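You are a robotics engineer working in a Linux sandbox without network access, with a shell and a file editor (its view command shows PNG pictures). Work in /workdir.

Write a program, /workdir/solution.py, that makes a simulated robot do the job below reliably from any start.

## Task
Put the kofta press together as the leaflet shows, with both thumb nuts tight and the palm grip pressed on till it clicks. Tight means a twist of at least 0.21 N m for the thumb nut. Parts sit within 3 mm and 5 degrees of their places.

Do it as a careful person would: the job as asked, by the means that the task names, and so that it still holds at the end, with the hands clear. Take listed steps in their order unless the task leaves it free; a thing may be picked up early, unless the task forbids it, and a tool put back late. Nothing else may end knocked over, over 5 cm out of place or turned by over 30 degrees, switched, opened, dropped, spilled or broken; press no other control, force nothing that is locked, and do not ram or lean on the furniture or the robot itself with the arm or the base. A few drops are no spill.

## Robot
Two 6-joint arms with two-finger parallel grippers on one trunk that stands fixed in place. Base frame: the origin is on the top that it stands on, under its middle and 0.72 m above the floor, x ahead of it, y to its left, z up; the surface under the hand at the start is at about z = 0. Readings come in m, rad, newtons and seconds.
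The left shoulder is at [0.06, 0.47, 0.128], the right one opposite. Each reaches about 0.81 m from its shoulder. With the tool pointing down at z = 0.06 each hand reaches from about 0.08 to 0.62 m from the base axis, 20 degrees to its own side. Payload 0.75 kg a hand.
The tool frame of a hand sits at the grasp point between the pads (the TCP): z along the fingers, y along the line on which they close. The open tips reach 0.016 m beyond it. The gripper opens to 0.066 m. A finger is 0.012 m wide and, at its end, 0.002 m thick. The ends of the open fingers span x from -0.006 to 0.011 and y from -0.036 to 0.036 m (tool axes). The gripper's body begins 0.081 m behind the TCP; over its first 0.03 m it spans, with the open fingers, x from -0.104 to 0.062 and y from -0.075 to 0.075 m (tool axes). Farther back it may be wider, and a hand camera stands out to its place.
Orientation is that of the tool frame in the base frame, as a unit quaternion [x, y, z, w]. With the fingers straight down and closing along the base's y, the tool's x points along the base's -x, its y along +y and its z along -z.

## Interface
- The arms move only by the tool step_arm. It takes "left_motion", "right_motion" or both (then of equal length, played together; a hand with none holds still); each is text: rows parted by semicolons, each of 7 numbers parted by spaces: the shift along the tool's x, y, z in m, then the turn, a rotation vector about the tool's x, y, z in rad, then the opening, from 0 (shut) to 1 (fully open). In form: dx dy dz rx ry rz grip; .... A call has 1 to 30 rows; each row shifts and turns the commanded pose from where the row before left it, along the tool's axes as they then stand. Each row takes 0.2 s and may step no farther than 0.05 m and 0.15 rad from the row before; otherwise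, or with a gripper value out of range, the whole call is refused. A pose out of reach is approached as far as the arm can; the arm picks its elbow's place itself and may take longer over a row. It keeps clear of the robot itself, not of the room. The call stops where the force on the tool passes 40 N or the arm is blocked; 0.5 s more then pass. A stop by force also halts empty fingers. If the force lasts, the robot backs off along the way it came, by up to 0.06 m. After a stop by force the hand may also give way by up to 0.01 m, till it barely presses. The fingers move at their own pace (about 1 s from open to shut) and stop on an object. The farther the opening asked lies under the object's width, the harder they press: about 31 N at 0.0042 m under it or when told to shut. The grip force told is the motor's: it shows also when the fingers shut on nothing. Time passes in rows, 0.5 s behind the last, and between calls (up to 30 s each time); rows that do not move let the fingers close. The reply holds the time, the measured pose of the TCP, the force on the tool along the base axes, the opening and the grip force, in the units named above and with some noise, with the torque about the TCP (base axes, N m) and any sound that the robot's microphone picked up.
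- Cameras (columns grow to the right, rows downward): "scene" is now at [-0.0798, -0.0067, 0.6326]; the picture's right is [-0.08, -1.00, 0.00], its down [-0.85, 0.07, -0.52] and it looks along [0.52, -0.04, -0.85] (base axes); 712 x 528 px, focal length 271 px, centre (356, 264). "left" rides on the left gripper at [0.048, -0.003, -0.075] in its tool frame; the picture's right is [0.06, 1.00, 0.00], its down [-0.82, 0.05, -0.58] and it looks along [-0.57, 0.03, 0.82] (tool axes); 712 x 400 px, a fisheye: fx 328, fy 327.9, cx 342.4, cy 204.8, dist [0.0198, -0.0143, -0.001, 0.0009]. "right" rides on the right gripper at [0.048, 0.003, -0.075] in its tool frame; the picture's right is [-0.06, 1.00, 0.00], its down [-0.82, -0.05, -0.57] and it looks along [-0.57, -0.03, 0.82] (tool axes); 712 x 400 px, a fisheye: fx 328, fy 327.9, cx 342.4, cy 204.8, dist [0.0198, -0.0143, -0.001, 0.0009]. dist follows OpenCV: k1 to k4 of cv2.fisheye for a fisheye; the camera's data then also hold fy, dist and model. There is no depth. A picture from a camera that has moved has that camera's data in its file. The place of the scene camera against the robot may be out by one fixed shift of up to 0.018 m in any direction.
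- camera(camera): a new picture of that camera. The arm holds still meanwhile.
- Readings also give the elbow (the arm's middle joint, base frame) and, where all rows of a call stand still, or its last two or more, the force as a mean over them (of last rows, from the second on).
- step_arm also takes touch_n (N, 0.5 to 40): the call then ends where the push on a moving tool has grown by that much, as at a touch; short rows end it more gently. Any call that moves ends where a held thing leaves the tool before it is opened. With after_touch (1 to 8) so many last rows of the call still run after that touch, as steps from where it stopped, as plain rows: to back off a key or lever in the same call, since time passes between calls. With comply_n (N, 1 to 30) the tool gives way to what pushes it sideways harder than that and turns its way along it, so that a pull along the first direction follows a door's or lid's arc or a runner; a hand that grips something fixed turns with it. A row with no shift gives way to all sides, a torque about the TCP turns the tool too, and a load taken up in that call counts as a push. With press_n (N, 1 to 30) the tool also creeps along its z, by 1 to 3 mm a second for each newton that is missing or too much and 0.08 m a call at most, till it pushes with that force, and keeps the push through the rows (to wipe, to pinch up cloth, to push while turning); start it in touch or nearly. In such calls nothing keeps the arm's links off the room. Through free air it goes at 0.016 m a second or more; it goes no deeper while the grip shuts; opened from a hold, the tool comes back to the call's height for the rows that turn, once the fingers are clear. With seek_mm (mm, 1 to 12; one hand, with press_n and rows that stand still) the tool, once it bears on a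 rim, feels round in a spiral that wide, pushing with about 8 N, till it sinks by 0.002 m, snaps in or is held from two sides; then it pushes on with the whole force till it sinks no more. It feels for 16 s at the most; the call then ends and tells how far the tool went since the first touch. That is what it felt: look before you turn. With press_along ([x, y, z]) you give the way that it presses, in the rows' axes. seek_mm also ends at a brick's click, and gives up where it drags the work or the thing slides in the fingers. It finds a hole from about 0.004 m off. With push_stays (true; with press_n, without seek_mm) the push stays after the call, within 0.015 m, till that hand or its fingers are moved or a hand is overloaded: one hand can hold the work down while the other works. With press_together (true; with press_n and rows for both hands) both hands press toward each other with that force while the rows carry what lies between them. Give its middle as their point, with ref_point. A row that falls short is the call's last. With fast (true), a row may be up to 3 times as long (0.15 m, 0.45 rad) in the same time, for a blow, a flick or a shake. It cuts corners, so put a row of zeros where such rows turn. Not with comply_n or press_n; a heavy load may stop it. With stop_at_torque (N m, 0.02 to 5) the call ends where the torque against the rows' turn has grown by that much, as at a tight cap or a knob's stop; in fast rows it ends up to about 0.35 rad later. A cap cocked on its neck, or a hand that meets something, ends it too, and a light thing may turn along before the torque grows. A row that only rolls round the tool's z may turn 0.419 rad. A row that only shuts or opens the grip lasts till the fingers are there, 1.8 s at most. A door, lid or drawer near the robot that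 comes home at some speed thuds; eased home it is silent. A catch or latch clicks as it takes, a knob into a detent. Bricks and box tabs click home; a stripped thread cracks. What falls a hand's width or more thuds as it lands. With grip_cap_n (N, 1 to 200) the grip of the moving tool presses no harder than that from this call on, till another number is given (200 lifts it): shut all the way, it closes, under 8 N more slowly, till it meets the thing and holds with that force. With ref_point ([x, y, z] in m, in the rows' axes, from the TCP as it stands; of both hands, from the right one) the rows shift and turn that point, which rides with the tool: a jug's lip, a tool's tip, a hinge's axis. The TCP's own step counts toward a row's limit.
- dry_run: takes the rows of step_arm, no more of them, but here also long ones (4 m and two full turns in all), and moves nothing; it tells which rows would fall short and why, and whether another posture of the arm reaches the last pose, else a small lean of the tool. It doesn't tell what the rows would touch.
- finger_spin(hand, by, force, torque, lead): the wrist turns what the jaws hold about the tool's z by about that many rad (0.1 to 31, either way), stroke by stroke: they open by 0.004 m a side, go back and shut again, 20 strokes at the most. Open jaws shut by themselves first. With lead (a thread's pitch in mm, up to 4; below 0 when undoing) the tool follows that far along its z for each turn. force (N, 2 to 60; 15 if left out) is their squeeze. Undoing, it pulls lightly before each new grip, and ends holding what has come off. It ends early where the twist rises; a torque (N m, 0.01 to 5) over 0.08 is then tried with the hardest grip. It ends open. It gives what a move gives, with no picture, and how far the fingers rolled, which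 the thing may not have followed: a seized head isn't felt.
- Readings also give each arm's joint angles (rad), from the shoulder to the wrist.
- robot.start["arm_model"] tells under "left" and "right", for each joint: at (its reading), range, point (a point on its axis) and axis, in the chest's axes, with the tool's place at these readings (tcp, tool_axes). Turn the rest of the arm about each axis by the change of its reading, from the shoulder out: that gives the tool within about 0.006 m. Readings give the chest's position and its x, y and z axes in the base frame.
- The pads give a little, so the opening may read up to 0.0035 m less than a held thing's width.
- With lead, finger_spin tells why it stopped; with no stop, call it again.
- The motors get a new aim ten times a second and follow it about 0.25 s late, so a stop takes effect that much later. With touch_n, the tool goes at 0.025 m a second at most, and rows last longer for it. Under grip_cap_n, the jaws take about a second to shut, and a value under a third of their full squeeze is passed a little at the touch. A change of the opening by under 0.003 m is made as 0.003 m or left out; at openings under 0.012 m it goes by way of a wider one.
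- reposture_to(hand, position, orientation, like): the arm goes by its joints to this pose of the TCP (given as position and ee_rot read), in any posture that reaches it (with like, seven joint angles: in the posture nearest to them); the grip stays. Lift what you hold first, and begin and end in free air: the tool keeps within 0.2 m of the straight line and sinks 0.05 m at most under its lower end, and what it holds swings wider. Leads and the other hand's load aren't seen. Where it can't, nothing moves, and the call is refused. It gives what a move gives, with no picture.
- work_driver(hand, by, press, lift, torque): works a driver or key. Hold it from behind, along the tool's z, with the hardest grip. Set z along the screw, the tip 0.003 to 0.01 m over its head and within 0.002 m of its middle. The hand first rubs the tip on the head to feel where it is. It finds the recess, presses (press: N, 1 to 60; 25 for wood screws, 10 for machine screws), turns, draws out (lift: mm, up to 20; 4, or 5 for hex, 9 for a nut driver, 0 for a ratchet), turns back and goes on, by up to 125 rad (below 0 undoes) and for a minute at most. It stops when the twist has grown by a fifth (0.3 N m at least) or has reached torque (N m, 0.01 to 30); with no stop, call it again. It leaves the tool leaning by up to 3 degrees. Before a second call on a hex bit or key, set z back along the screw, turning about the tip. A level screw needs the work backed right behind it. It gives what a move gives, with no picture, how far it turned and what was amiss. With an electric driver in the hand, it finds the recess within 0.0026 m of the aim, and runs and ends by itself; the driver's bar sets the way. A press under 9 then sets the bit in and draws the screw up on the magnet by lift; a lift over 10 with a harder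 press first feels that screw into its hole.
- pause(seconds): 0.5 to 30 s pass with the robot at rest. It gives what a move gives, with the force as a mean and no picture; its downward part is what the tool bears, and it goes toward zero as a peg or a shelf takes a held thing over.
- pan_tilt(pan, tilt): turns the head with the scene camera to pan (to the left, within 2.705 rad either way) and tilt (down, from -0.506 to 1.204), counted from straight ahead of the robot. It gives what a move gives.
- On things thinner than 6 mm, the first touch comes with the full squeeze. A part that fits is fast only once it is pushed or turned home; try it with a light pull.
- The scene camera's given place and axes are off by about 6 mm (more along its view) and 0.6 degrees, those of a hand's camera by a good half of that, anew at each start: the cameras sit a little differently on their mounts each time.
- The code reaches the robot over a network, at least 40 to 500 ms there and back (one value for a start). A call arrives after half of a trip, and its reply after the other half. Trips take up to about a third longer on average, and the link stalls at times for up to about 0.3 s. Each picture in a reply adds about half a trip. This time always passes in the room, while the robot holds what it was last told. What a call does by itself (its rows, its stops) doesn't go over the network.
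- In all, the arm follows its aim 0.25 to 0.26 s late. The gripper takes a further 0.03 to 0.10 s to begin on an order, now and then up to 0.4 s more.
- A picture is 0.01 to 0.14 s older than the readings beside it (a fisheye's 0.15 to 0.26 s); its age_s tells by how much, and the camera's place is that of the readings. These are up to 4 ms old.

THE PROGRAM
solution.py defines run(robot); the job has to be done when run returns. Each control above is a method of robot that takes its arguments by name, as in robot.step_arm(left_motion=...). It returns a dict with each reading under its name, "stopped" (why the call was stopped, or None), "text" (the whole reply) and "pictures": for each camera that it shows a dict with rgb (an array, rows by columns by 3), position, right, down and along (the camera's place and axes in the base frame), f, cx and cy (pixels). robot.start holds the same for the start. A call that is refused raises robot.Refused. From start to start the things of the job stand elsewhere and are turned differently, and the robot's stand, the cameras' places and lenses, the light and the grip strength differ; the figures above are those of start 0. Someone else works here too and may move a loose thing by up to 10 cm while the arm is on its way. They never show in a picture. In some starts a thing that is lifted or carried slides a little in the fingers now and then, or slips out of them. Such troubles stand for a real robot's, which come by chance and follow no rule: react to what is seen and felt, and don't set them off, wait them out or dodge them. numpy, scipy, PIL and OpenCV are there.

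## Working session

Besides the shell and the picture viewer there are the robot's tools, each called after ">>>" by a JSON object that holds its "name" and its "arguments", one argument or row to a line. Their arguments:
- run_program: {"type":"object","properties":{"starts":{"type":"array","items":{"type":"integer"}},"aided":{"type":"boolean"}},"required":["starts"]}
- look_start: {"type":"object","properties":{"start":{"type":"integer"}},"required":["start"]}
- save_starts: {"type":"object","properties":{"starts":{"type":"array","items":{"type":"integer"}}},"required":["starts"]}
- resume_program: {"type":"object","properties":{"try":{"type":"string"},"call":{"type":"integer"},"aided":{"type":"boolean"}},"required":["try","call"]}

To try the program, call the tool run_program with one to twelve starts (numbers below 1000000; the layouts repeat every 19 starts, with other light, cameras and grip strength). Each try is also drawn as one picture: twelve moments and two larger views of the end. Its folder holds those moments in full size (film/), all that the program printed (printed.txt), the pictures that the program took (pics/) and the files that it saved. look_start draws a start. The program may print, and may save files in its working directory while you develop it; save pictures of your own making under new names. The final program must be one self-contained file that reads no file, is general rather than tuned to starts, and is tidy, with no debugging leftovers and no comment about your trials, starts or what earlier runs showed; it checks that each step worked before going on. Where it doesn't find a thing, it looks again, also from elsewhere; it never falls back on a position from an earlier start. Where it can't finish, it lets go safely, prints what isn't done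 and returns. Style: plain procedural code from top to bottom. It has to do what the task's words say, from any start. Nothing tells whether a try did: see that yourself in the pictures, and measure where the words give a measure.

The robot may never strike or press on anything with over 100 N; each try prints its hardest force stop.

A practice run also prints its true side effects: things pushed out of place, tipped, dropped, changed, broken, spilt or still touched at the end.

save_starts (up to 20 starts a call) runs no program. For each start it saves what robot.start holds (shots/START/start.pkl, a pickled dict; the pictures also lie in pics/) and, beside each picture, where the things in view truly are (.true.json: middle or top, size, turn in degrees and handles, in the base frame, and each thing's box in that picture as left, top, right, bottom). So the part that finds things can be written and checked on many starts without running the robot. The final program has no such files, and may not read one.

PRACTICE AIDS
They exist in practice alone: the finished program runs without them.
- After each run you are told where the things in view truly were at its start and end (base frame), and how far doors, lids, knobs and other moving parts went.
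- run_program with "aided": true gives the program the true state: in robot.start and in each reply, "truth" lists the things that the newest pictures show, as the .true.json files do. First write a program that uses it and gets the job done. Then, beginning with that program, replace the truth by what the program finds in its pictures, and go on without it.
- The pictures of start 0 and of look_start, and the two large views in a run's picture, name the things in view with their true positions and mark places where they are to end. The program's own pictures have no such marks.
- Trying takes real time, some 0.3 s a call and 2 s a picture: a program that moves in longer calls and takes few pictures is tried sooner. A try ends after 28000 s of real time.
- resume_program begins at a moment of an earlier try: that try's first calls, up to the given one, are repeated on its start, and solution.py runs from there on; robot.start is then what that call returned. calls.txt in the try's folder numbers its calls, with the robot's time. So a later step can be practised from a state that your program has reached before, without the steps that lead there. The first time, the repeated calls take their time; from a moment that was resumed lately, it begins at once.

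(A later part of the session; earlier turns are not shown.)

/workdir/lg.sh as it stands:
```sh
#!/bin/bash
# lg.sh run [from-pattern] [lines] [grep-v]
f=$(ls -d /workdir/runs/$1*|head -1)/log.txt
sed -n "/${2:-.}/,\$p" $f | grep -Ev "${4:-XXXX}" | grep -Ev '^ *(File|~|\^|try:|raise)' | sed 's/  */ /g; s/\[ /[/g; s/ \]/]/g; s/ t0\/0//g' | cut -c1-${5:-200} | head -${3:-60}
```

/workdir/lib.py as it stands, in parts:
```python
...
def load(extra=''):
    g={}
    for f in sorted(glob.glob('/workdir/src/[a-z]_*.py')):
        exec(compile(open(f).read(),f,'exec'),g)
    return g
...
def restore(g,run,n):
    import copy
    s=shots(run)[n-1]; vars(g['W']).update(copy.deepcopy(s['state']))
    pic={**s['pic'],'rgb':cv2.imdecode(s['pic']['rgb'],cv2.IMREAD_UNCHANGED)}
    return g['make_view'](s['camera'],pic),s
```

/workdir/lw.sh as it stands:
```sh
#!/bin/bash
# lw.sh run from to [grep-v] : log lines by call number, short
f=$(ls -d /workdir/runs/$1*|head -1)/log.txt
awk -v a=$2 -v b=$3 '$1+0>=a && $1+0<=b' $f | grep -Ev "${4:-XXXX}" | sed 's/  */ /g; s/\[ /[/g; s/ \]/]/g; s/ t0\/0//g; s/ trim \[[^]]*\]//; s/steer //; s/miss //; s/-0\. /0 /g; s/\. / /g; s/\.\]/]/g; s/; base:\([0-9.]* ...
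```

```bash
cd /workdir && cat src/d_vision.py
```

```text
# ---------------------------------------------------------------- pictures

FINGER_EDGES = np.array([[(-21.24, 5.58, -40), (-0.93, -0.05, 16)], [(-0.93, -0.05, 16), (8.91, -0.05, 16)],
                         [(8.91, 2.2, 16), (18.23, 21.53, -30)]]) * MM


def picture(camera):
    return make_view(camera, W.robot.camera(camera=camera)["pictures"][camera])


def make_view(camera, shot):
    reported = np.eye(4)
    reported[:3] = np.stack([shot[key] for key in ("right", "down", "along", "position")], 1)
    image = cv2.GaussianBlur(shot["rgb"].astype(np.float32), (0, 0), 0.7)
    grey = image.mean(2)
    gain = 100 / (cv2.GaussianBlur(grey, (0, 0), 5)[..., None] + 30)
    vivid = 2 * image - grey[..., None]  # shadows change the brightness, outlines change the hue too
    view = SimpleNamespace(
        camera=camera, reported=reported, image=image, dist=shot.get("dist"),
        focal=np.array([shot["f"], shot.get("fy", shot["f"])]), centre=np.array([shot["cx"], shot["cy"]]),
        slopes=[cv2.Sobel(vivid, cv2.CV_32F, *way, scale=1 / 8) * gain for way in ((1, 0), (0, 1))])
    lit = cv2.morphologyEx((image.max(2) > 8).astype(np.uint8), cv2.MORPH_CLOSE, np.ones((25, 25)))
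    view.lit = view.free = cv2.erode(lit, np.ones((9, 9)), borderValue=0)
    if camera in SIDE:
        arm, read = W.arm[camera], reported @ inverse(nominal_mount(camera))
        arm.bias += 0.3 * (arm.read[:3, 3] - read[:3, 3]).clip(-2 * MM, 2 * MM)
        arm.read = read
    mask_robot(view)
    if camera in SIDE:
        mask_fingers(view)
    return view


def mount_pose(hand, x):
    error = x[W.slot[hand + " mount"]]
    return moved(nominal_mount(hand), error[:3], error[3:])


def eye_pose(view, x):
    if view.camera == "scene":
        error = x[W.slot["scene"]]
        return moved(view.reported, error[:3], error[3:])
    return true_tool(view.camera, joints(view.camera, W.arm[view.camera].read), x) @ mount_pose(view.camera, x)


def bend(view, angle):
    return 1 + sum(k * angle ** (2 * i + 2) for i, k in enumerate(view.dist))


def project(view, points):
    """The pixels of points that are given in the camera's frame."""
    if view.dist is None:
        scale = 1 / np.maximum(points[..., 2], 0.01)
    else:
        off_axis = np.hypot(points[..., 0], points[..., 1]) + 1e-12
        angle = np.minimum(np.arctan2(off_axis, points[..., 2]), 1.5)
        scale = angle * bend(view, angle) / off_axis
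    return points[..., :2] * scale[..., None] * view.focal + view.centre


def look_up(layer, pixels):
    """The values of a picture's layer at pixels, 0 outside it."""
    u, v = np.moveaxis(np.rint(pixels).astype(int), -1, 0)
    return layer[v.clip(0, layer.shape[0] - 1), u.clip(0, layer.shape[1] - 1)] * (
        (u >= 0) & (v >= 0) & (u < layer.shape[1]) & (v < layer.shape[0]))


def finger_edges(hand, side):
    return (FINGER_EDGES + [0, W.arm[hand].opening / 2, 0]) * [1, side, 1]


def mask_robot(view):
    """Blanks out the head's pole, the arms' feet, and the arms that don't carry the camera."""
    balls = [POLE_BALLS] + [carried(FOOT_BALLS, shift(*shoulder(hand)[:2])) for hand in SIDE]
    for hand in SIDE.keys() - {view.camera}:
        q = joints(hand, tool_pose(hand))
        upper_arm = np.c_[np.linspace(shoulder(hand), links(hand, q)[0][:3, 3], 8), np.full(8, 0.045)]
        balls += [upper_arm, arm_balls(hand, q, hand_balls(W.arm[hand].opening)) + [0, 0, 0, 10 * MM]]
    balls = carried(np.vstack(balls), inverse(eye_pose(view, W.x)))
    around = np.array([(np.cos(angle), np.sin(angle), 0) for angle in np.arange(12) * np.pi / 6])
    for *centre, radius in balls[balls[:, 2] > 0.1]:
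        ray = unit(np.array(centre))
        cv2.fillConvexPoly(view.lit, np.rint(project(view, centre + radius * unit(np.cross(around, ray)))).astype(int), 0)


def mask_fingers(view):
    cover = np.zeros_like(view.lit)
    to_eye = inverse(mount_pose(view.camera, W.x))
    for side in (-1, 1):
        edges = finger_edges(view.camera, side)
        edges[0, 0] += 0.35 * (edges[0, 0] - edges[0, 1])
        outline = project(view, apply(to_eye, np.vstack([np.linspace(a, b, 8) for a, b in edges])))
        far = view.centre[0] + 500 * side
        outline = np.vstack([outline, (far, outline[-1, 1] - 40), (far, 600), (outline[0, 0], 600)])
        cv2.fillPoly(cover, [np.rint(outline).astype(np.int32)], 1)
    view.free = view.lit & ~cv2.dilate(cover, np.ones((9, 9)))


def hidden(eye, points, things):
    """Which of the points are hidden from the eye by the things (pose, pieces)."""
    out = np.zeros(len(points), bool)
    rays = unit(points - eye)
    for T, pieces in things:
        to_thing = inverse(T)
        for piece in pieces:
            centre = apply(T, piece.centre) - eye
            near = ~out & (centre @ centre - (rays @ centre) ** 2 < piece.half @ piece.half)
            if near.any():
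                out[near] = piece_hides(piece, apply(to_thing, eye), apply(to_thing, points[near]))
    return out


def solids(without=()):
    """The poses and pieces of all things but the named ones."""
    return [(pose_of(name), SHAPES[thing.kind]) for name, thing in W.things.items() if name not in without]


def thing_edges(view, kind, T, others=()):
    """The edges of a thing at T that the camera sees, as piece_edges gives them."""
    E = eye_pose(view, W.x)
    eye = apply(inverse(T), E[:3, 3])
    parts = [piece_edges(piece, eye, min(4 * MM, 4 * np.linalg.norm(eye - piece.centre) / view.focal[0]))
             for piece in SHAPES[kind]]
    edges = [np.concatenate(column) for column in zip(*parts)]
    seen = look_up(view.free, project(view, apply(inverse(E) @ T, edges[0]))) > 0
    for piece in SHAPES[kind]:
        seen[seen] = ~piece_hides(piece, eye, edges[0][seen])
    seen[seen] = ~hidden(E[:3, 3], apply(T, edges[0][seen]), others)
    return [column[seen] for column in edges]


def project_edges(view, M, edges):
    """Pixels, outward normals and pixel shifts per shift and turn, of the edges of a thing at M before the camera."""
    points = apply(M, edges[0])
    pixels = project(view, points)
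    slope = np.stack([project(view, points + 1e-6 * axis) - pixels for axis in np.eye(3)], -1) / 1e-6
    tangent, outward = (np.einsum("nij,nj->ni", slope, edges[i] @ M[:3, :3].T) for i in (1, 2))
    normals = unit(tangent[:, ::-1] * [1, -1])
    normals[(normals * outward).sum(1) < 0] *= -1
    return pixels, normals, np.concatenate([slope, np.cross((points - M[:3, 3])[:, None], slope)], -1)


def edge_strength(gx, gy, normal, colour):
    """How much the colour changes across a line rather than along it: in the given way, or in any."""
    across, along = gx * normal[..., :1] + gy * normal[..., 1:], gy * normal[..., :1] - gx * normal[..., 1:]
    plain = np.sqrt((across ** 2).sum(-1)) - np.sqrt((along ** 2).sum(-1))
    return np.where(colour.any(-1), (across * colour).sum(-1) - np.abs((along * colour).sum(-1)), plain).clip(0)


def saturate(strength):
    return strength ** 2 / (strength ** 2 + 16)


def match_edges(view, pixels, normals, colours, reach):
    """For each edge point the way along its normal to the likeliest edge in the picture, and a weight."""
    steps = np.arange(-2.5 * np.max(reach) - 1, 2.5 * np.max(reach) + 1.1, 0.5)
    spots = (pixels[:, None] + steps[:, None] * normals[:, None]).astype(np.float32)
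    gx, gy = (cv2.remap(layer, spots, None, cv2.INTER_CUBIC) for layer in view.slopes)
    strength = edge_strength(gx, gy, normals[:, None], colours[:, None])
    before, here, after = strength[:, :-2], strength[:, 1:-1], strength[:, 2:]
    offset = steps[1:-1] + 0.25 * (after - before) / np.maximum(2 * here - before - after, 1e-6)
    weight = saturate(here) * (here > before) * (here >= after)
    nearness = np.exp(-0.5 * (steps[1:-1] / np.reshape(reach, (-1, 1))) ** 2)
    best = np.arange(len(pixels)), (weight * here ** 0.3 * nearness).argmax(1)
    return np.where(weight[best] > 0, offset[best], 0), weight[best]


def coarse_search(view, M, edges, spread):
    """The shift and turn of M, within the covariance spread, that lays the most edges on those of the picture."""
    edges = [column[::1 + len(column) // 160] for column in edges]
    pixels, normals, slope = project_edges(view, M, edges)
    values, vectors = np.linalg.eigh(spread)
    root = vectors * np.sqrt(values.clip(0))
    _, effect, modes = np.linalg.svd(np.einsum("ni,nij->nj", normals, slope) @ root, full_matrices=False)
    effect, modes = effect[:3] / np.sqrt(len(pixels)), modes[:3] @ root.T
    step = max(1.0, effect[0] / 6)
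    grid = np.array(list(itertools.product(*(
        np.arange(-int(3.5 * e / step), int(3.5 * e / step) + 1) * step / max(e, 1e-9) for e in effect))))
    grid = grid[(grid ** 2).sum(1) < 13]
    bins = np.rint(np.arctan2(normals[:, 1], normals[:, 0]) / (np.pi / 8)) % np.where(edges[4].any(1), 16, 8)
    keys, groups = np.unique(np.c_[bins, edges[4]], axis=0, return_inverse=True)
    score = np.zeros(len(grid))
    for k, key in enumerate(keys):
        chosen = groups.ravel() == k
        spots = pixels[chosen, None] + np.einsum("nij,gj->ngi", slope[chosen], grid @ modes)
        low = (spots.min((0, 1)).astype(int) - 6).clip(0, np.array(view.lit.shape[::-1]) - 2)
        high = np.maximum(spots.max((0, 1)).astype(int) + 7, low + 2)
        gx, gy = (layer[low[1]:high[1], low[0]:high[0]] for layer in view.slopes)
        normal = np.array([np.cos(key[0] * np.pi / 8), np.sin(key[0] * np.pi / 8)])
        layer = saturate(0.6 * edge_strength(gx, gy, normal, key[1:]))
        score += edges[5][chosen] @ look_up(cv2.dilate(layer, np.ones((2 * int(step / 1.5) + 1,) * 2)), spots - low)
    return grid[np.argmax(score / edges[5].sum() - 0.008 * (grid ** 2).sum(1))] @ modes, step


def linearise(relative, x, index):
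    """A pose that depends on the unknowns, and how it shifts and turns with them."""
    M, slope = relative(x), np.zeros((6, len(x)))
    for i in index:
        nudged = x.copy()
        nudged[i] += 1e-6
        N = relative(nudged)
        spin = N[:3, :3] @ M[:3, :3].T
        slope[:, i] = np.r_[N[:3, 3] - M[:3, 3], spin[2, 1], spin[0, 2], spin[1, 0]] / 1e-6
    return M, slope


def fit(view, unknowns, relative, find_edges, need):
    """Sharpens the estimate by laying edges on the picture, if the share need of them is found there.

    relative(x) is the pose before the camera of what has the edges. Returns the share found, None if out of sight.
    """
    index, prior, edges = index_of(unknowns), W.x, find_edges()
    if len(edges[0]) < 20:
        return None
    M, G = linearise(relative, prior, index)
    spread = G @ W.P @ G.T + 1e-14 * np.eye(6)
    jump, step = coarse_search(view, M, edges, spread)
    W.x, share = prior + W.P @ G.T @ np.linalg.solve(spread, jump), 0.0
    left = np.zeros((6, 6))
    for least in ([3 * step, 2 * step, 1.5 + step / 2] if step > 1.2 else []) + [2.5, 1.8, 1.2]:
        M, G = linearise(relative, W.x, index)
        edges = find_edges()
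        if len(edges[0]) < 20:
            share = 0.0
            break
        pixels, normals, slope = project_edges(view, M, edges)
        J = np.c_[np.einsum("ni,nij->nj", normals, slope), edges[3]]  # the last unknown swells the outline
        reach = np.sqrt(least ** 2 + (4 * (J[:, :6] @ left * J[:, :6]).sum(1)).clip(0, 16))
        offset, weight = match_edges(view, pixels, normals, edges[4], reach)
        start, miss = G @ (W.x - prior), offset
        for _ in range(3):
            trust = edges[5] * weight / (1 + (miss / (0.6 * reach)) ** 2) ** 2 / max(1, edges[5].sum() / 30) / 0.5 ** 2
            H, b = J.T @ (J * trust[:, None]), J.T @ (trust * offset)
            swell = H[6] / (H[6, 6] + 1 / 0.3 ** 2)
            swelling = b[6] / (H[6, 6] + 1 / 0.3 ** 2)
            H, b = (H - np.outer(H[6], swell))[:6, :6], (b - swell * b[6])[:6]
            gain = W.P @ G.T @ inverse(np.eye(6) + H @ G @ W.P @ G.T)
            W.x = prior + gain @ (b + H @ start)
            change = G @ (W.x - prior) - start
            miss = offset - J @ np.r_[change, swelling - swell[:6] @ change]
        left = spread - G @ gain @ H @ spread
        share = np.average(weight * (np.abs(miss) < 1.3), weights=edges[5])
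    if share < need:
        W.x = prior
    else:
        W.P = W.P - gain @ H @ G @ W.P
        W.P = (W.P + W.P.T) / 2
    return share


def fit_thing(view, name, need=0.45):
    others = solids([name])
    return fit(view, unknowns_of(view.camera) + unknowns_of(name),
               lambda x: inverse(eye_pose(view, x)) @ pose_of(name, x),
               lambda: thing_edges(view, W.things[name].kind, pose_of(name), others), need)


def tie_to(view, name):
    """Lets a thing that was just made out share the errors of the camera that saw it."""
    T = pose_of(name)
    seen = inverse(eye_pose(view, W.x)) @ T

    def on_its_floor(x):
        eye = eye_pose(view, x)
        way, ray = (eye @ seen - T)[:3, 3], (eye @ seen - eye)[:3, 3]
        return moved(T, way - ray * way[2] / ray[2], rotation_between(T, eye @ seen) * UP)

    sharing = np.eye(len(W.x))
    sharing[W.slot[name]] += linearise(on_its_floor, W.x, index_of(unknowns_of(view.camera)))[1]
    W.P = sharing @ W.P @ sharing.T


def best_fit(view, name, guesses, need=0.45):
    """Fits a thing from each guess and keeps the best fit, if it is good enough. Returns its share of edges found.

    A guess is a handicap, and the arguments of put or else a spread that is added to that of the present estimate.
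    """
    before = W.x, W.P, W.things, W.slot
    best = -np.inf, 0.0, before
    for handicap, guess in guesses:
        if best[0] < 0.85 - handicap:
            W.x, W.P, W.things, W.slot = (part.copy() for part in before)
            if isinstance(guess, tuple):
                put(name, *guess)
                if W.things[name].holder is None:
                    tie_to(view, name)
            else:
                loosen(name, guess)
            share = fit_thing(view, name, need) or 0.0
            if share - handicap > max(best[0], need):
                best = share - handicap, share, (W.x, W.P, W.things, W.slot)
    W.x, W.P, W.things, W.slot = best[2]
    return best[1]


def fit_near_things(view):
    """Fits those things that are large in the picture."""
    eye = eye_pose(view, W.x)[:3, 3]
    sizes = {name: SHAPES[thing.kind][0].half.max() / np.linalg.norm(pose_of(name)[:3, 3] - eye)
             for name, thing in W.things.items() if name not in ("base", "leaflet")}
    for name in sorted(sizes, key=sizes.get, reverse=True):
        if sizes[name] > 0.06:
            fit_thing(view, name, 0.62)


def fit_fingers(view):
    """Measures how the camera sits on the hand."""
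    hand, parts = view.camera, []
    for side in (-1, 1):
        for (a, b), count, out in zip(finger_edges(hand, side), (40, 8, 40), ((0, -1, 0), (0, -1, 0), (1, 0, 0))):
            for share in np.linspace(0.15, 0.85, count):
                parts.append((a + share * (b - a), unit(b - a), np.multiply(out, [1, side, 1]), True, (0, 1, 0), 1.0))
    edges = [np.array(column) for column in zip(*parts)]
    share = fit(view, [hand + " mount"], lambda x: inverse(mount_pose(hand, x)), lambda: edges, 0.7)
    mask_fingers(view)
    return share >= 0.7
```

```bash
cd /workdir && sed -i 's#f=$(ls -d /workdir/runs/$1\*|head -1)/log.txt#f=/workdir/runs/$1/log.txt#' lg.sh lw.sh && ./lg.sh 021_start1 "ASSEMBLE nozzle" 24 "steer" 190; grep -n "nozzle" runs/021_start1/log.txt | head -12 | cut -c1-200; cat sh.py tr.py lib.py
```

```text
 329 ASSEMBLE nozzle
 329 LOCATE nozzle
 331 travel right [270. -560. 340.] tilt 10 miss [2.5 -1.1 1.]
 333 travel left [162.4 336.2 154.8] tilt 0 miss [-0.4 0.7 -3.3]
 334 pic 70 left base:0.85 e[-6 -3 0]; nozzle:0.00 e[-3 -2 -1] t0/7; nozzle:0.76 e[-3 -2 -1] t0/7;
 334 PICK nozzle left tilt 62 q=[1.2 0.4 2. -0.3 1.8 2.9] cpu 85 real 877
 336 travel left [199.6 255.8 73.3] tilt 62 miss [-0.9 0.5 0.8]
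 337 pic 71 left nozzle:0.00 e[-3 -2 -1] t0/7;
 337 TROUBLE the nozzle is not where it was
 337 TROUBLE the nozzle is not where it was
 337 RECOVER 
 340 REVIEW_TABLE 
 342 travel left [270. 560. 340.] tilt 10 miss [0.7 -1. 3.9]
 343 pic 72 scene base:0.90 e[-6 -3 0];
 343 ASSEMBLE nozzle
 343 LOCATE nozzle
 345 travel left [162. 336.2 154.9] tilt 0 miss [-0.5 0.2 -3.1]
 346 pic 73 left base:0.87 e[-6 -3 0]; nozzle:0.00 e[-3 -2 -1] t0/7; nozzle:0.74 e[-3 -2 -1] t0/7;
 346 PICK nozzle left tilt 62 q=[1.2 0.4 2. -0.3 1.8 2.9] cpu 88 real 908
 348 travel left [200.1 255.9 73.2] tilt 62 miss [-1.2 1. 0.8]
 349 pic 74 left nozzle:0.48 e[-3 -3 -1] t0/7;
 352 pic 75 left nozzle:0.00 e[-3 -3 -1] t0/7;
 352 TROUBLE the nozzle is not where it was
 352 TROUBLE the nozzle is not where it was
4:   6  pic 1 scene base:0.87 e[-12  3  0] t0/0; board:0.83 e[-5 10 0] t0/0; rest:none; cradle:0.92 e[-3 8 0] t0/0; yoke:0.79 e[-4 6 0] t0/0; nozzle:0.89 e[-5 8 -1] t0/7; guide:0.96 e[-11  5  0] t0/0;
57:  53  LOCATE nozzle
59:  55  pic 21 left base:0.85 e[-5 -2 0] t0/0; nozzle:0.00 e[-2 1 -1] t0/7; nozzle:0.73 e[-2 -2 -1] t0/7;
343: 329 ASSEMBLE nozzle
344: 329  LOCATE nozzle
347: 334  pic 70 left base:0.85 e[-6 -3 0] t0/0; nozzle:0.00 e[-3 -2 -1] t0/7; nozzle:0.76 e[-3 -2 -1] t0/7;
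348: 334  PICK nozzle left tilt 62 q=[ 1.2  0.4  2.  -0.3  1.8  2.9] cpu 85 real 877
350: 337   pic 71 left nozzle:0.00 e[-3 -2 -1] t0/7;
351: 337   TROUBLE the nozzle is not where it was
352: 337  TROUBLE the nozzle is not where it was
358: 343 ASSEMBLE nozzle
359: 343  LOCATE nozzle
"""sh.py run n1 n2 ... : sheet of overlay pictures (turned upright)"""
import sys,glob,cv2,vis
d=glob.glob(f'/workdir/runs/{sys.argv[1]}*')[0]
ns=[a for a in sys.argv[2:] if a.isdigit()]
ims=[cv2.imread(f'{d}/o{int(n):03d}.jpg') for n in ns]
if 'c' in sys.argv: ims=[i[:330,170:520] for i in ims]
vis.grid(ims,min(len(ims),4 if 'c' in sys.argv else 2),'/workdir/v/a.png')
"""tr.py run names n1 n2 ..: truth relative to base"""
import sys,glob,pickle,numpy as np
d=glob.glob(f'/workdir/runs/{sys.argv[1]}*')[0]
S={s['n']:s for s in pickle.load(open(d+'/shots.pkl','rb'))}
for n in sys.argv[3:]:
    T=S[int(n)]['truth'] or []
    b=[t for t in T if t['name']=='press base']
    out=[]
    for t in T:
        if any(k in t['name'] for k in sys.argv[2].split(',')) and b:
            c=(np.array(t['centre'])-b[0]['centre'])*1000; c[2]=t['centre'][2]*1000
            out.append(f"{t['name'].split()[-1]} {np.round(c,1)} t{t['tilt']} y{t['yaw']:.0f}")
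    print(n,'; '.join(out))
"""dev: loads src/*.py into one namespace"""
import glob,pickle,cv2,numpy as np
def load(extra=''):
    g={}
    for f in sorted(glob.glob('/workdir/src/[a-z]_*.py')):
        exec(compile(open(f).read(),f,'exec'),g)
    return g
KIND={'press base':'base','drip cup':'cup','leg sleeve':'sleeve','ring cradle':'cradle','brass nozzle':'nozzle','steel barrel':'barrel','piston':'piston','barrel guide':'guide','yoke bar':'yoke','thumb nut':'nut','palm grip':'grip','wooden rest':'rest','drying board':'board','leaflet':'leaflet'}
def overlay(g,view,names,scale=1,im=None):
    W=g['W']
    if im is None:
        im=cv2.resize(view.image.clip(0,255).astype(np.uint8)[:,:,::-1].copy(),None,fx=scale,fy=scale,interpolation=cv2.INTER_CUBIC)
    for n in names:
        T=g['pose_of'](n); e=g['thing_edges'](view,W.things[n].kind,T,g['solids']([n]))
        if len(e[0])==0: continue
        M=np.linalg.inv(g['eye_pose'](view,W.x))@T
        px,nr,_=g['project_edges'](view,M,e)
        off,w=g['match_edges'](view,px,nr,e[4],1.2)
        for p,o,ww in zip(px,off,w):
            c=(255,255,0) if ww>0.5 and abs(o)<1.2 else (255,0,255)
            cv2.circle(im,tuple(int(round(v*16)) for v in (p+0.5)*scale-0.5),12,c,-1,cv2.LINE_AA,4)
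    return im
_cache={}
def shots(run):
    if run not in _cache: _cache[run]=pickle.load(open(glob.glob(f'/workdir/runs/{run}*/shots.pkl')[0],'rb'))
    return _cache[run]
def restore(g,run,n):
    import copy
    s=shots(run)[n-1]; vars(g['W']).update(copy.deepcopy(s['state']))
    pic={**s['pic'],'rgb':cv2.imdecode(s['pic']['rgb'],cv2.IMREAD_UNCHANGED)}
    return g['make_view'](s['camera'],pic),s
```

```bash
cd /workdir && sed -i "s#glob.glob(f'/workdir/runs/{sys.argv\[1\]}\*')\[0\]#f'/workdir/runs/{sys.argv[1]}'#" sh.py tr.py && sed -i "s#glob.glob(f'/workdir/runs/{run}\*/shots.pkl')\[0\]#f'/workdir/runs/{run}/shots.pkl'#" lib.py && python sh.py 021_start1 70 71 74 75
```

```text
(no output)
```

View /workdir/v/a.png

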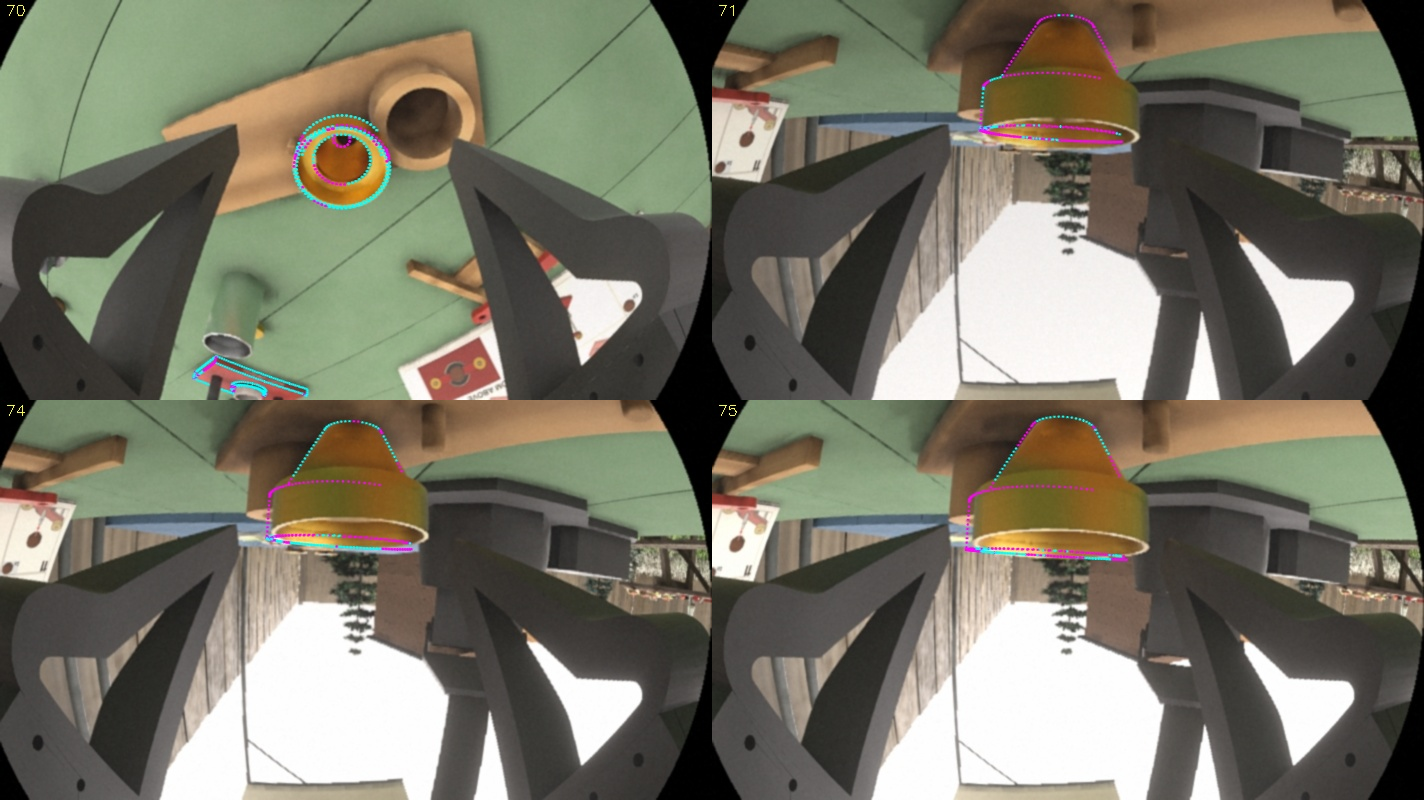

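```bash
cd /workdir && cat > t15.py <<'E'
import sys,numpy as np
from lib import *
g=load(); W=g['W']
for n in (21,70,71,74,75):
    for nm,guess in (('same',[(0,0*g['SHIFTED'])]),('tip',[(0,g['TIPPED'])])):
        v,s=restore(g,'021_start1',n)
        r=g['best_fit'](v,'nozzle',guess,0.2)
        T=g['pose_of']('nozzle'); print(n,nm,round(r,2),np.round(g['apply'](T,[0,0,.022])*1000,1),np.round(np.degrees(g['lean'](T)),1),np.round(T[:2,2],2))
print([t for t in s['truth'] if 'nozzle' in t['name']])
E
OMP_NUM_THREADS=1 python t15.py; cat src/c_estimate.py | sed -n 60,133p
```

```text
21 same 0.71 [201.  295.2  34.1] 0.0 [-0. -0.]
21 tip 0.84 [201.1 294.9  34. ] 4.5 [-0.04 -0.07]
70 same 0.75 [200.2 293.9  34. ] 0.0 [-0. -0.]
70 tip 0.83 [200.4 294.6  33.9] 4.6 [-0.05 -0.07]
71 same 0.45 [200.1 292.8  34.2] 0.0 [-0.  0.]
71 tip 0.87 [200.  296.1  34.7] 6.7 [-0.03 -0.11]
74 same 0.48 [200.4 292.6  34.1] 0.0 [-0. -0.]
74 tip 0.88 [200.  295.9  34.9] 6.7 [-0.03 -0.11]
75 same 0.39 [200.3 292.7  34.1] 0.0 [-0. -0.]
75 tip 0.88 [199.7 296.   32.1] 6.4 [-0.03 -0.11]
[{'name': 'brass nozzle', 'centre': [0.203, 0.296, 0.035], 'size': [0.059, 0.059, 0.044], 'yaw': -133.0, 'tilt': 7, 'foot_top_z': [0.009, 0.062]}]

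def index_of(unknowns):
    return np.unique(np.concatenate([W.slot[name] for name in unknowns]))


def loosen(name, spread):
    i = W.slot[name]
    W.P[i, i] += np.square(spread)


def true_tool(hand, q, x):
    """Where the tool truly is while the motors read q: offsets in the joints, sag, and a local wobble."""
    e = x[W.slot[hand]]
    elbow, wrist, tool = links(hand, q)
    outward = elbow[:3, 1][[1, 0]] * [1, -1]
    levers = [(tool[:2, 3] - point[:2]) @ outward / 0.4 for point in (shoulder(hand), elbow[:3, 3])]
    droop = np.cross(tool[:3, 2], -UP)
    sag = np.r_[0, levers, droop @ wrist[:3, 0], droop @ wrist[:3, 1], 0] * np.r_[0, e[9:], 0]
    wobble = x[W.slot[hand + " wobble"]]
    return moved(links(hand, q + e[:6] + sag)[2], e[6:9] + wobble[:3], wobble[3:])


def tool_pose(hand):
    return true_tool(hand, joints(hand, W.arm[hand].read), W.x)


def as_read(hand, T):
    """The pose that the motors have to read for the tool to be truly at T."""
    guess = T
    for _ in range(4):
        q = joints(hand, guess)
        true = true_tool(hand, q, W.x)
        guess = moved(links(hand, q)[2], T[:3, 3] - true[:3, 3], rotation_between(true, T))
    return guess


def put(name, T, spread, holder=None, pivot=0.0):
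    """Notes that a thing is at T: in the base frame, in a hand, or on another thing.

    Its spread counts at the height pivot on its axis.
    """
    W.things[name] = SimpleNamespace(kind=name.split()[0], anchor=T, holder=holder)
    new_unknown(name, np.zeros(6))
    lever = np.eye(6)
    lever[:3, 3:] = np.cross(np.eye(3), -pivot * T[:3, 2]).T
    W.P[np.ix_(W.slot[name], W.slot[name])] = lever @ np.diag(np.square(spread)) @ lever.T


def spread_of(across, height, tip, spin):
    """A spread of poses, from millimetres and degrees."""
    return np.array([across * MM, across * MM, height * MM, tip * DEG, tip * DEG, spin * DEG])


def local_pose(name, x):
    error = x[W.slot[name]]
    return moved(W.things[name].anchor, error[:3], error[3:6])


def pose_of(name, x=None):
    x = W.x if x is None else x
    holder = W.things[name].holder
    if holder in SIDE:
        return true_tool(holder, joints(holder, W.arm[holder].read), x) @ local_pose(name, x)
    return pose_of(holder, x) @ local_pose(name, x) if holder else local_pose(name, x)


def unknowns_of(name):
    """The names of all errors that bear on the pose of a thing, a hand or a camera."""
    if name in SIDE:
        return [name, name + " wobble", name + " mount"]
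    holder = W.things[name].holder if name in W.things else None
    return [name] + (unknowns_of(holder) if holder else [])
```

```bash
cd /workdir && ./lg.sh 021_start5 "ASSEMBLE nut$" 60 "steer|travel" 170
```

```text
 571 ASSEMBLE nut
 571 LOCATE nut
 576 pic 124 right nut:0.82 e[7 8 0];
 576 PICK nut right tilt 40 q=[0.4 0.8 1.2 0.5 1.6 -2.3] cpu 124 real 1331
 579 pic 125 right nut:0.96 e[7 8 0];
 582 pic 126 right nut:0.96 e[7 8 0];
 586 grip 0 -> 28.8 33.2N
 588 pic 127 right nut:0.98 e[8 8 0] L[0. -0.1 0.2 0. -0.1 -0.1];
 588 SET_DOWN right
 590 pic 128 right nut:0.94 e[5 8 0] t1/1 L[0.2 0.1 0.2 -0. 0.3 0.2]; base:0.81 e[5 8 0];
 593 pic 129 right nut:0.90 e[6 8 1] t0/1 L[0.1 -0. 0.2 -0. 0.2 0.2]; base:0.91 e[5 8 0];
 595 pic 130 right nut:0.92 e[5 9 0] t0/1 L[0.1 -0. 0.2 -0.1 0.3 0.2]; base:0.91 e[5 8 0];
 595 LOWER right
 602 LET_GO right
 604 pic 131 right nut:0.93 e[5 7 0] L[0.3 -0. 0.1 -0.1 0.6 0.2]; base:0.86 e[5 8 0];
 605 grip 46 -> 45.8 0.1N
 607 pic 132 right base:0.73 e[5 8 0]; nut:0.93 e[5 8 1] L[-0.1 -0.3 0.3 -0. 0.2 -0.];
 608 ASSEMBLE nut 2
 608 LOCATE nut 2
 613 pic 133 left base:0.85 e[5 8 0]; nut 2:0.00 e[6 8 0]; nut 2:0.79 e[6 8 0];
 613 PICK nut 2 left tilt 0 q=[1.1 0.5 1.5 -0. 1.1 -1.] cpu 128 real 1403
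 616 pic 134 left base:0.92 e[5 9 0]; nut 2:0.89 e[6 8 0];
 619 pic 135 left base:0.92 e[5 9 0]; nut 2:0.91 e[6 8 0];
 623 grip 0 -> 28.8 33.5N
 625 pic 136 left nut 2:0.84 e[6 8 0] t1/0 L[0.2 0. 0.2 0. 0.2 -0.]; base:0.92 e[5 9 0];
 625 SET_DOWN left
 627 pic 137 left nut 2:0.82 e[4 9 0] L[0.1 0.1 0.4 -0. 0.2 -0.]; base:0.66 e[5 9 0];
 630 pic 138 left nut 2:0.84 e[4 9 0] L[0.2 -0. 0.2 0. 0.3 -0.]; base:0.74 e[5 9 0];
 632 pic 139 left nut 2:0.86 e[4 9 1] L[0.2 -0. 0.2 -0. 0.3 0.]; base:0.81 e[8 6 0];
 632 LOWER left
 641 pic 140 left nut 2:0.78 e[5 9 1] L[0.1 -0. 0.4 -0.1 0.5 0.]; base:0.72 e[8 6 0];
 643 pic 141 left nut 2:0.80 e[4 9 0] t0/1 L[0.1 -0. 0.4 -0.1 0.5 0.]; base:0.70 e[8 6 0];
 645 pic 142 left nut 2:0.75 e[5 9 0] t0/1 L[0.1 -0. 0.4 -0. 0.5 0.]; base:0.63 e[8 7 0];
 652 >> step_arm ['the left tool went since the first touch: [0.0011, -0.0006, -0.0058]', 'stopped in row 3 (left hand): it sank and bears again, or is held from two side
 652 twist -0.01 F [2.4 -2.5 5.7] 28.8
 653 pic 143 left nut 2:0.93 e[4 9 1] t36/36 L[5.3 -0.1 -3.7 0.7 38.3 -0.6]; base:0.62 e[8 7 0];
 665 LET_GO left
 667 pic 144 left nut 2:0.83 e[5 9 1] t23/23 L[2.9 0.1 -5.9 -0.1 23.4 0.5]; base:0.75 e[7 7 0];
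 668 grip 46 -> 45.8 0.1N
 670 pic 145 left base:0.74 e[7 7 0]; nut 2:0.00 e[6 8 -3] t0/23 L[0. 0. 0. 0. 0. 0.]; nut 2:0.00 e[6 8 -3] t0/23 L[0. 0. 0. 0. 0. 0.];
 671 LOCATE nut 2
 673 pic 146 left base:0.73 e[7 7 0]; nut 2:0.00 e[6 9 5] t0/23 L[0. 0. 0. 0. 0. 0.];
 673 REVIEW_TABLE 
 676 pic 147 scene base:0.76 e[7 8 0]; nut 2:0.57 e[217 92 -187] t0/23;
 679 pic 148 left nut 2:0.00 e[217 92 -187] t0/23; nut 2:0.00 e[217 92 -187] t0/23;
 679 SWEEP_FOR nut 2
 681 pic 149 left nut 2:none; nut 2:0.00 e[191 73 -187] t0/23;
 684 pic 150 left 
 689 pic 151 right 
 693 pic 152 left 
 696 pic 153 right 
 700 pic 154 left 
 702 pic 155 left 
 705 pic 156 right 
 708 pic 157 left 
 711 pic 158 right 
 711 REVIEW_TABLE 
 713 pic 159 scene base:0.76 e[6 8 0]; nut 2:0.61 e[216 94 -187] t0/23;
 716 pic 160 left base:0.95 e[6 8 0]; nut 2:0.00 e[216 94 -187] t0/23; nut 2:0.00 e[216 94 -187] t0/23;
 716 TROUBLE the nut 2 can't be found
```

```bash
cd /workdir && python sh.py 021_start5 138 139 141 145; ./lw.sh 021_start5 628 668 XXXX 130
```

```text
 628 z=222.6 [-0.2 -0.3 3.9 -0.3 -0.5 -0.1] F [6 -6 2]
 629 z=218.6 [-0.2 -0.3 1.7 -0.1 -0.2 0] F [6 -5 2]
 630 pic 138 left nut 2:0.84 e[4 9 0] L[0.2 0 0.2 0 0.3 -0]; base:0.74
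 631 z=216.5 [0 -0.4 0.8 -0.2 -0.2 -0] F [6 -5 1]
 632 pic 139 left nut 2:0.86 e[4 9 1] L[0.2 0 0.2 0 0.3 0]; base:0.81
 632 LOWER left
 633 z=211.6 [0.3 0.2 -2 0.2 0.3 0.2] F [-4 3 -2]
 634 z=208.5 [0.1 1 -2.6 0.4 0.4 0.3] F [3 -3 11]
 635 z=205.3 [0.1 1.3 -5.8 0.7 0.8 0.3] F [5 -4 10]
 636 z=203.4 [0.1 1.7 -7.9 1 1.1 0.3] F [-1 1 7]
 637 z=201.4 [0.1 2 -9.8 1.2 1.3 0.3] F [0 0 8]
 638 z=199.4 [0 2.5 -11.8 1.2 1.3 0.4] F [-2 1 11]
 640 z=217.2 [0.2 0 -1.2 0.2 0.3 -0] F [-5 5 -4]
 641 pic 140 left nut 2:0.78 e[5 9 1] L[0.1 0 0.4 -0.1 0.5 0]; base:0.72
 642 z=216.4 [-0.3 0.4 -0.8 -0.1 -0.2 0] F [2 -2 1]
 643 pic 141 left nut 2:0.80 e[4 9 0] t0/1 L[0.1 0 0.4 -0.1 0.5 0]; base:0.70
 644 z=215.4 [-0.8 0.3 2.5 -0.2 -0.2 0] F [5 -4 1]
 645 pic 142 left nut 2:0.75 e[5 9 0] t0/1 L[0.1 0 0.4 0 0.5 0]; base:0.63
 646 z=208.9 [0.4 -0.3 -1.6 0 0.1 0] F [6 -4 3]
 647 z=205.7 [0.6 -0.6 -4.9 0.3 0.5 0] F [3 -2 9]
 648 z=203.7 [0.7 -0.7 -7 0.6 0.8 0] F [-3 2 6]
 649 z=201.8 [0.8 -0.8 -8.9 0.7 0.8 0.1] F [-5 5 5]
 650 z=199.8 [0.6 -0.7 -10.5 0.9 1.1 0.1] F [0 1 11]
 652 >> step_arm ['the left tool went since the first touch: [0.0011, -0.0006, -0.0058]', 'stopped in row 3 (left hand): it sank a
 652 twist -0.01 F [2.4 -2.5 5.7] 28.8
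 653 pic 143 left nut 2:0.93 e[4 9 1] t36/36 L[5.3 -0.1 -3.7 0.7 38.3 -0.6]; base:0.62
 654 z=200.6 [1.6 -1.8 -9 0.9 1 -0.1] F [2 -1 5]
 655 z=202.6 [2.7 -2.3 -5.9 0.4 1 0.2] F [-6 6 4]
 656 z=200.0 [1.2 -2.2 -6.2 0.6 0.7 -0.2] F [-3 3 1]
 657 z=196.9 [0.9 -1.9 -6.2 0.4 0.8 0] F [-3 2 5]
 658 z=193.3 [0.6 -1.8 -9.5 0.6 1.3 -0.1] F [-5 5 11]
 659 z=191.2 [0.2 -1.6 -11.6 0.8 1.6 -0.2] F [-6 6 12]
 660 z=189.2 [0 -1.5 -13.5 0.9 1.9 -0.2] F [-5 4 13]
 661 z=187.3 [-0.3 -1.5 -15.4 1.1 2.2 -0.2] F [-5 6 11]
 662 z=185.4 [-0.7 -1.4 -17.3 1.4 2.2 0.2] F [-7 7 12]
 663 z=183.4 [-1 -1.2 -19.3 1.5 2.5 -0.2] F [-6 5 14]
 664 z=181.5 [-1.5 -1 -20.7 1.6 2.8 0.2] F [-6 6 16]
 665 z=179.8 [-1.9 -0.9 -22.4 2 2.8 -0.2] F [-6 6 15]
 665 LET_GO left
 667 pic 144 left nut 2:0.83 e[5 9 1] t23/23 L[2.9 0.1 -5.9 -0.1 23.4 0.5]; base:0.75
 668 grip 46 -> 45.8 0.1N
```

View /workdir/v/a.png

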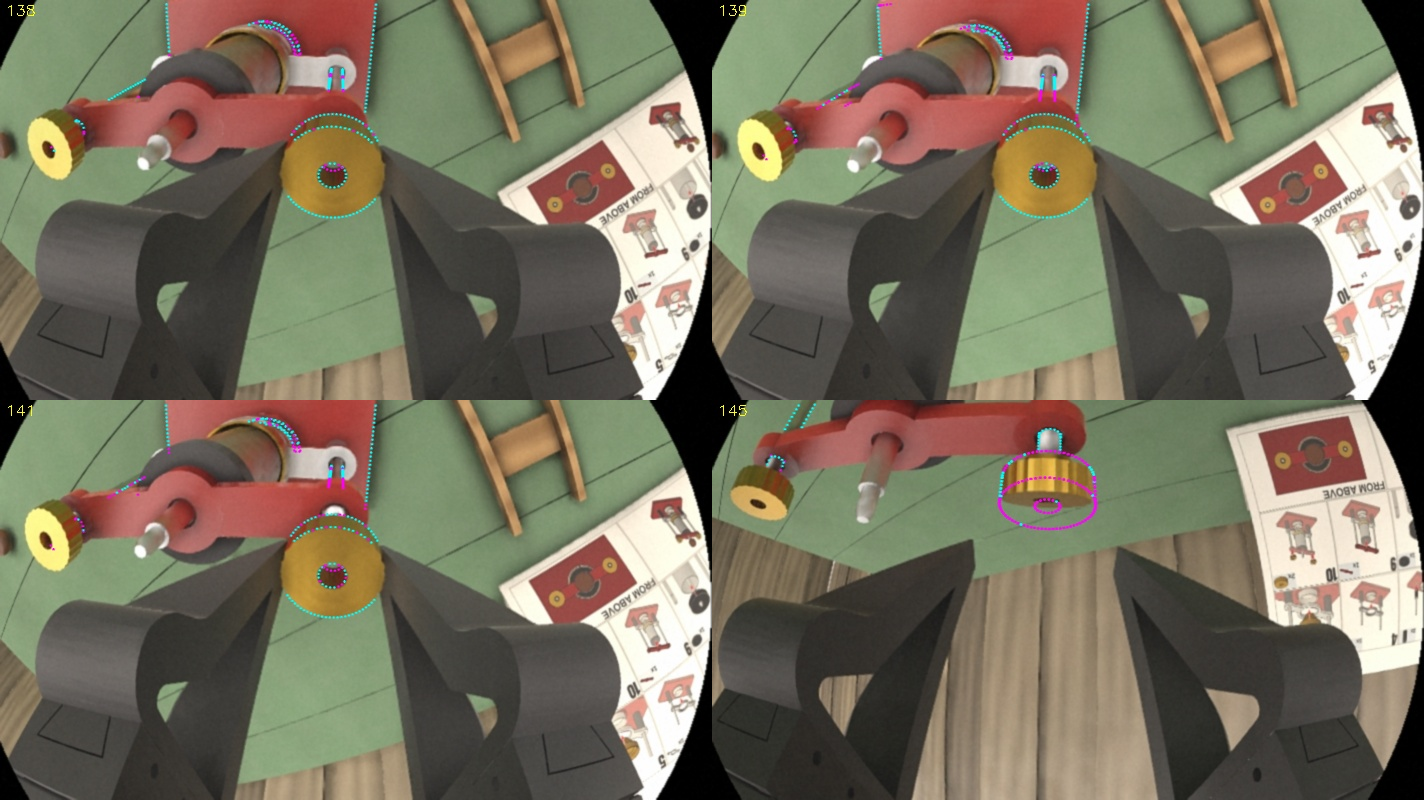

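```bash
cd /workdir && ./lg.sh 021_start6 "ASSEMBLE nut$" 200 "steer|travel|twist|grip [0-9]|REVIEW|scene" 150 | awk 'NR<75'
```

```text
 765 ASSEMBLE nut
 765 LOCATE nut
 770 pic 172 right base:0.94 e[-6 8 0]; nut:0.80 e[0 10 0];
 770 PICK nut right tilt 30 q=[0.6 0.4 1.8 0.6 0.6 -1.2] cpu 202 real 1762
 772 pic 173 right base:0.82 e[-6 8 0]; nut:0.94 e[0 10 0];
 775 pic 174 right base:0.83 e[-6 8 0]; nut:0.94 e[0 10 0];
 781 pic 175 right nut:0.97 e[0 10 0] L[-0.2 -0. 0.3 0.1 -0.3 -0.2];
 781 SET_DOWN right
 782 >> step_arm ['heard: thud', 'stopped in row 9 (right hand): the held thing left the tool; the commanded pose is now the measured one']
 782 TROUBLE the right arm was stopped on its way: stopped in row 9 (right hand): the held thing left the tool; the commanded pose is now the measured
 782 TROUBLE the right arm was stopped on its way: stopped in row 9 (right hand): the held thing left the tool; the commanded pose is now the measured
 782 RECOVER 
 787 LOCATE_BASE 
 792 pic 176 left base:0.72 e[-6 8 0]; nut:none;
 795 ASSEMBLE nut
 795 LOCATE nut
 798 pic 178 right base:0.78 e[-6 8 0]; nut:0.00 e[-4 9 0] t0/180; nut:0.78 e[-4 6 0] t0/180;
 798 PICK nut left tilt 30 q=[1.2 0.8 1. -0.3 0.8 0.5] cpu 207 real 1818
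 803 pic 179 left nut:0.87 e[-3 8 0] t0/180;
 806 pic 180 left nut:0.83 e[-3 8 0] t0/180;
 812 pic 181 left nut:0.78 e[-3 8 -2] t1/179 L[-0.3 0.1 1.2 -0.1 0.2 0.2];
 812 SET_DOWN left
 815 pic 182 left nut:0.79 e[-7 9 -3] t0/180 L[-0.3 0.1 1.2 -0.1 0. 0.1]; base:0.78 e[-6 8 0];
 818 pic 183 left nut:0.75 e[-7 8 -3] t0/180 L[-0.3 0. 1.1 -0. 0.2 0.1]; base:0.86 e[-6 8 0];
 822 pic 184 left nut:0.77 e[-8 9 -4] t1/179 L[-0.3 0.1 1.2 -0.1 0.1 0.2]; base:0.82 e[-6 8 0];
 822 LOWER left
 827 LET_GO left
 829 pic 185 left nut:0.75 e[-8 9 -3] t1/180 L[-0.1 0. 1. -0. 0.2 0.1]; base:0.78 e[-6 8 0];
 832 pic 186 left base:0.50 e[-6 8 0]; nut:0.00 e[-7 8 11] t0/175 L[0. 0. 0. 0. 0. 0.]; nut:0.00 e[-7 8 11] t0/175 L[0. 0. 0. 0. 0. 0.];
 833 LOCATE nut
 835 pic 187 left base:0.72 e[-6 8 0]; nut:0.87 e[-9 10 1] t1/175 L[-0.3 2.6 -9.6 0.6 1.4 0.];
 835 ASSEMBLE nut 2
 835 LOCATE nut 2
 839 pic 188 right base:0.90 e[-6 8 0]; nut 2:0.82 e[1 11 0];
 839 PICK nut 2 right tilt 30 q=[0.3 0.4 1.8 0.6 0.6 -1.1] cpu 215 real 1908
 841 pic 189 right nut 2:0.95 e[1 11 0];
 844 pic 190 right nut 2:0.94 e[2 11 0];
 850 pic 191 right nut 2:0.95 e[1 11 0] t1/1 L[-0.6 0. 0.6 -0.1 -0.1 0.2];
 850 SET_DOWN right
 852 pic 192 right nut 2:0.95 e[-5 6 1] t1/1 L[-0.7 0. 0.5 -0.1 -0.2 0.3]; base:0.61 e[-6 7 0];
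 855 pic 193 right nut 2:0.93 e[-5 6 1] L[-0.6 0. 0.5 -0.1 -0.2 0.4]; base:0.58 e[-6 7 0];
 857 pic 194 right nut 2:0.93 e[-5 6 1] t0/1 L[-0.6 0. 0.5 -0.1 -0.2 0.4]; base:0.61 e[-6 7 0];
 857 LOWER right
 860 LET_GO right
 862 pic 195 right nut 2:0.96 e[-6 6 1] L[-0.7 0. 0.5 -0.2 -0.1 0.5]; base:0.77 e[-6 7 0];
 865 pic 196 right base:0.81 e[-6 7 0]; nut 2:0.91 e[-5 7 1] L[0.7 -0.2 0. -0. -0. 0.];
 866 RUN_DOWN nut
 871 pic 197 left base:0.63 e[-6 7 0]; nut:0.00 e[-7 8 10] t0/177 L[0. 0. 0. 0. 0. 0.];
 871 TROUBLE the nut is not where it was
 871 RECOVER 
 877 RUN_DOWN nut
 880 pic 199 left base:0.66 e[-6 7 0]; nut:0.00 e[-7 8 10] t0/177 L[0. 0. 0. 0. 0. 0.];
 880 TROUBLE the nut is not where it was
 880 RECOVER 
 886 RUN_DOWN nut
 889 pic 201 left base:0.70 e[-6 7 0]; nut:0.00 e[-7 8 10] t0/177 L[0. 0. 0. 0. 0. 0.];
 889 TROUBLE the nut is not where it was
 889 RECOVER 
 895 RUN_DOWN nut
 898 pic 203 left base:0.67 e[-6 7 0]; nut:0.00 e[-7 8 10] t0/177 L[0. 0. 0. 0. 0. 0.];
 898 TROUBLE the nut is not where it was
 898 RECOVER 
 904 RUN_DOWN nut
 907 pic 205 left base:0.71 e[-6 7 0]; nut:0.00 e[-7 8 10] t0/177 L[0. 0. 0. 0. 0. 0.];
 907 TROUBLE the nut is not where it was
 907 RECOVER 
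 913 RUN_DOWN nut
 916 pic 207 left base:0.63 e[-6 7 0]; nut:0.00 e[-7 8 10] t0/177 L[0. 0. 0. 0. 0. 0.];
 916 TROUBLE the nut is not where it was
 916 RECOVER 
 922 END cpu 231.14409602199999 real 2088.231864929199
```

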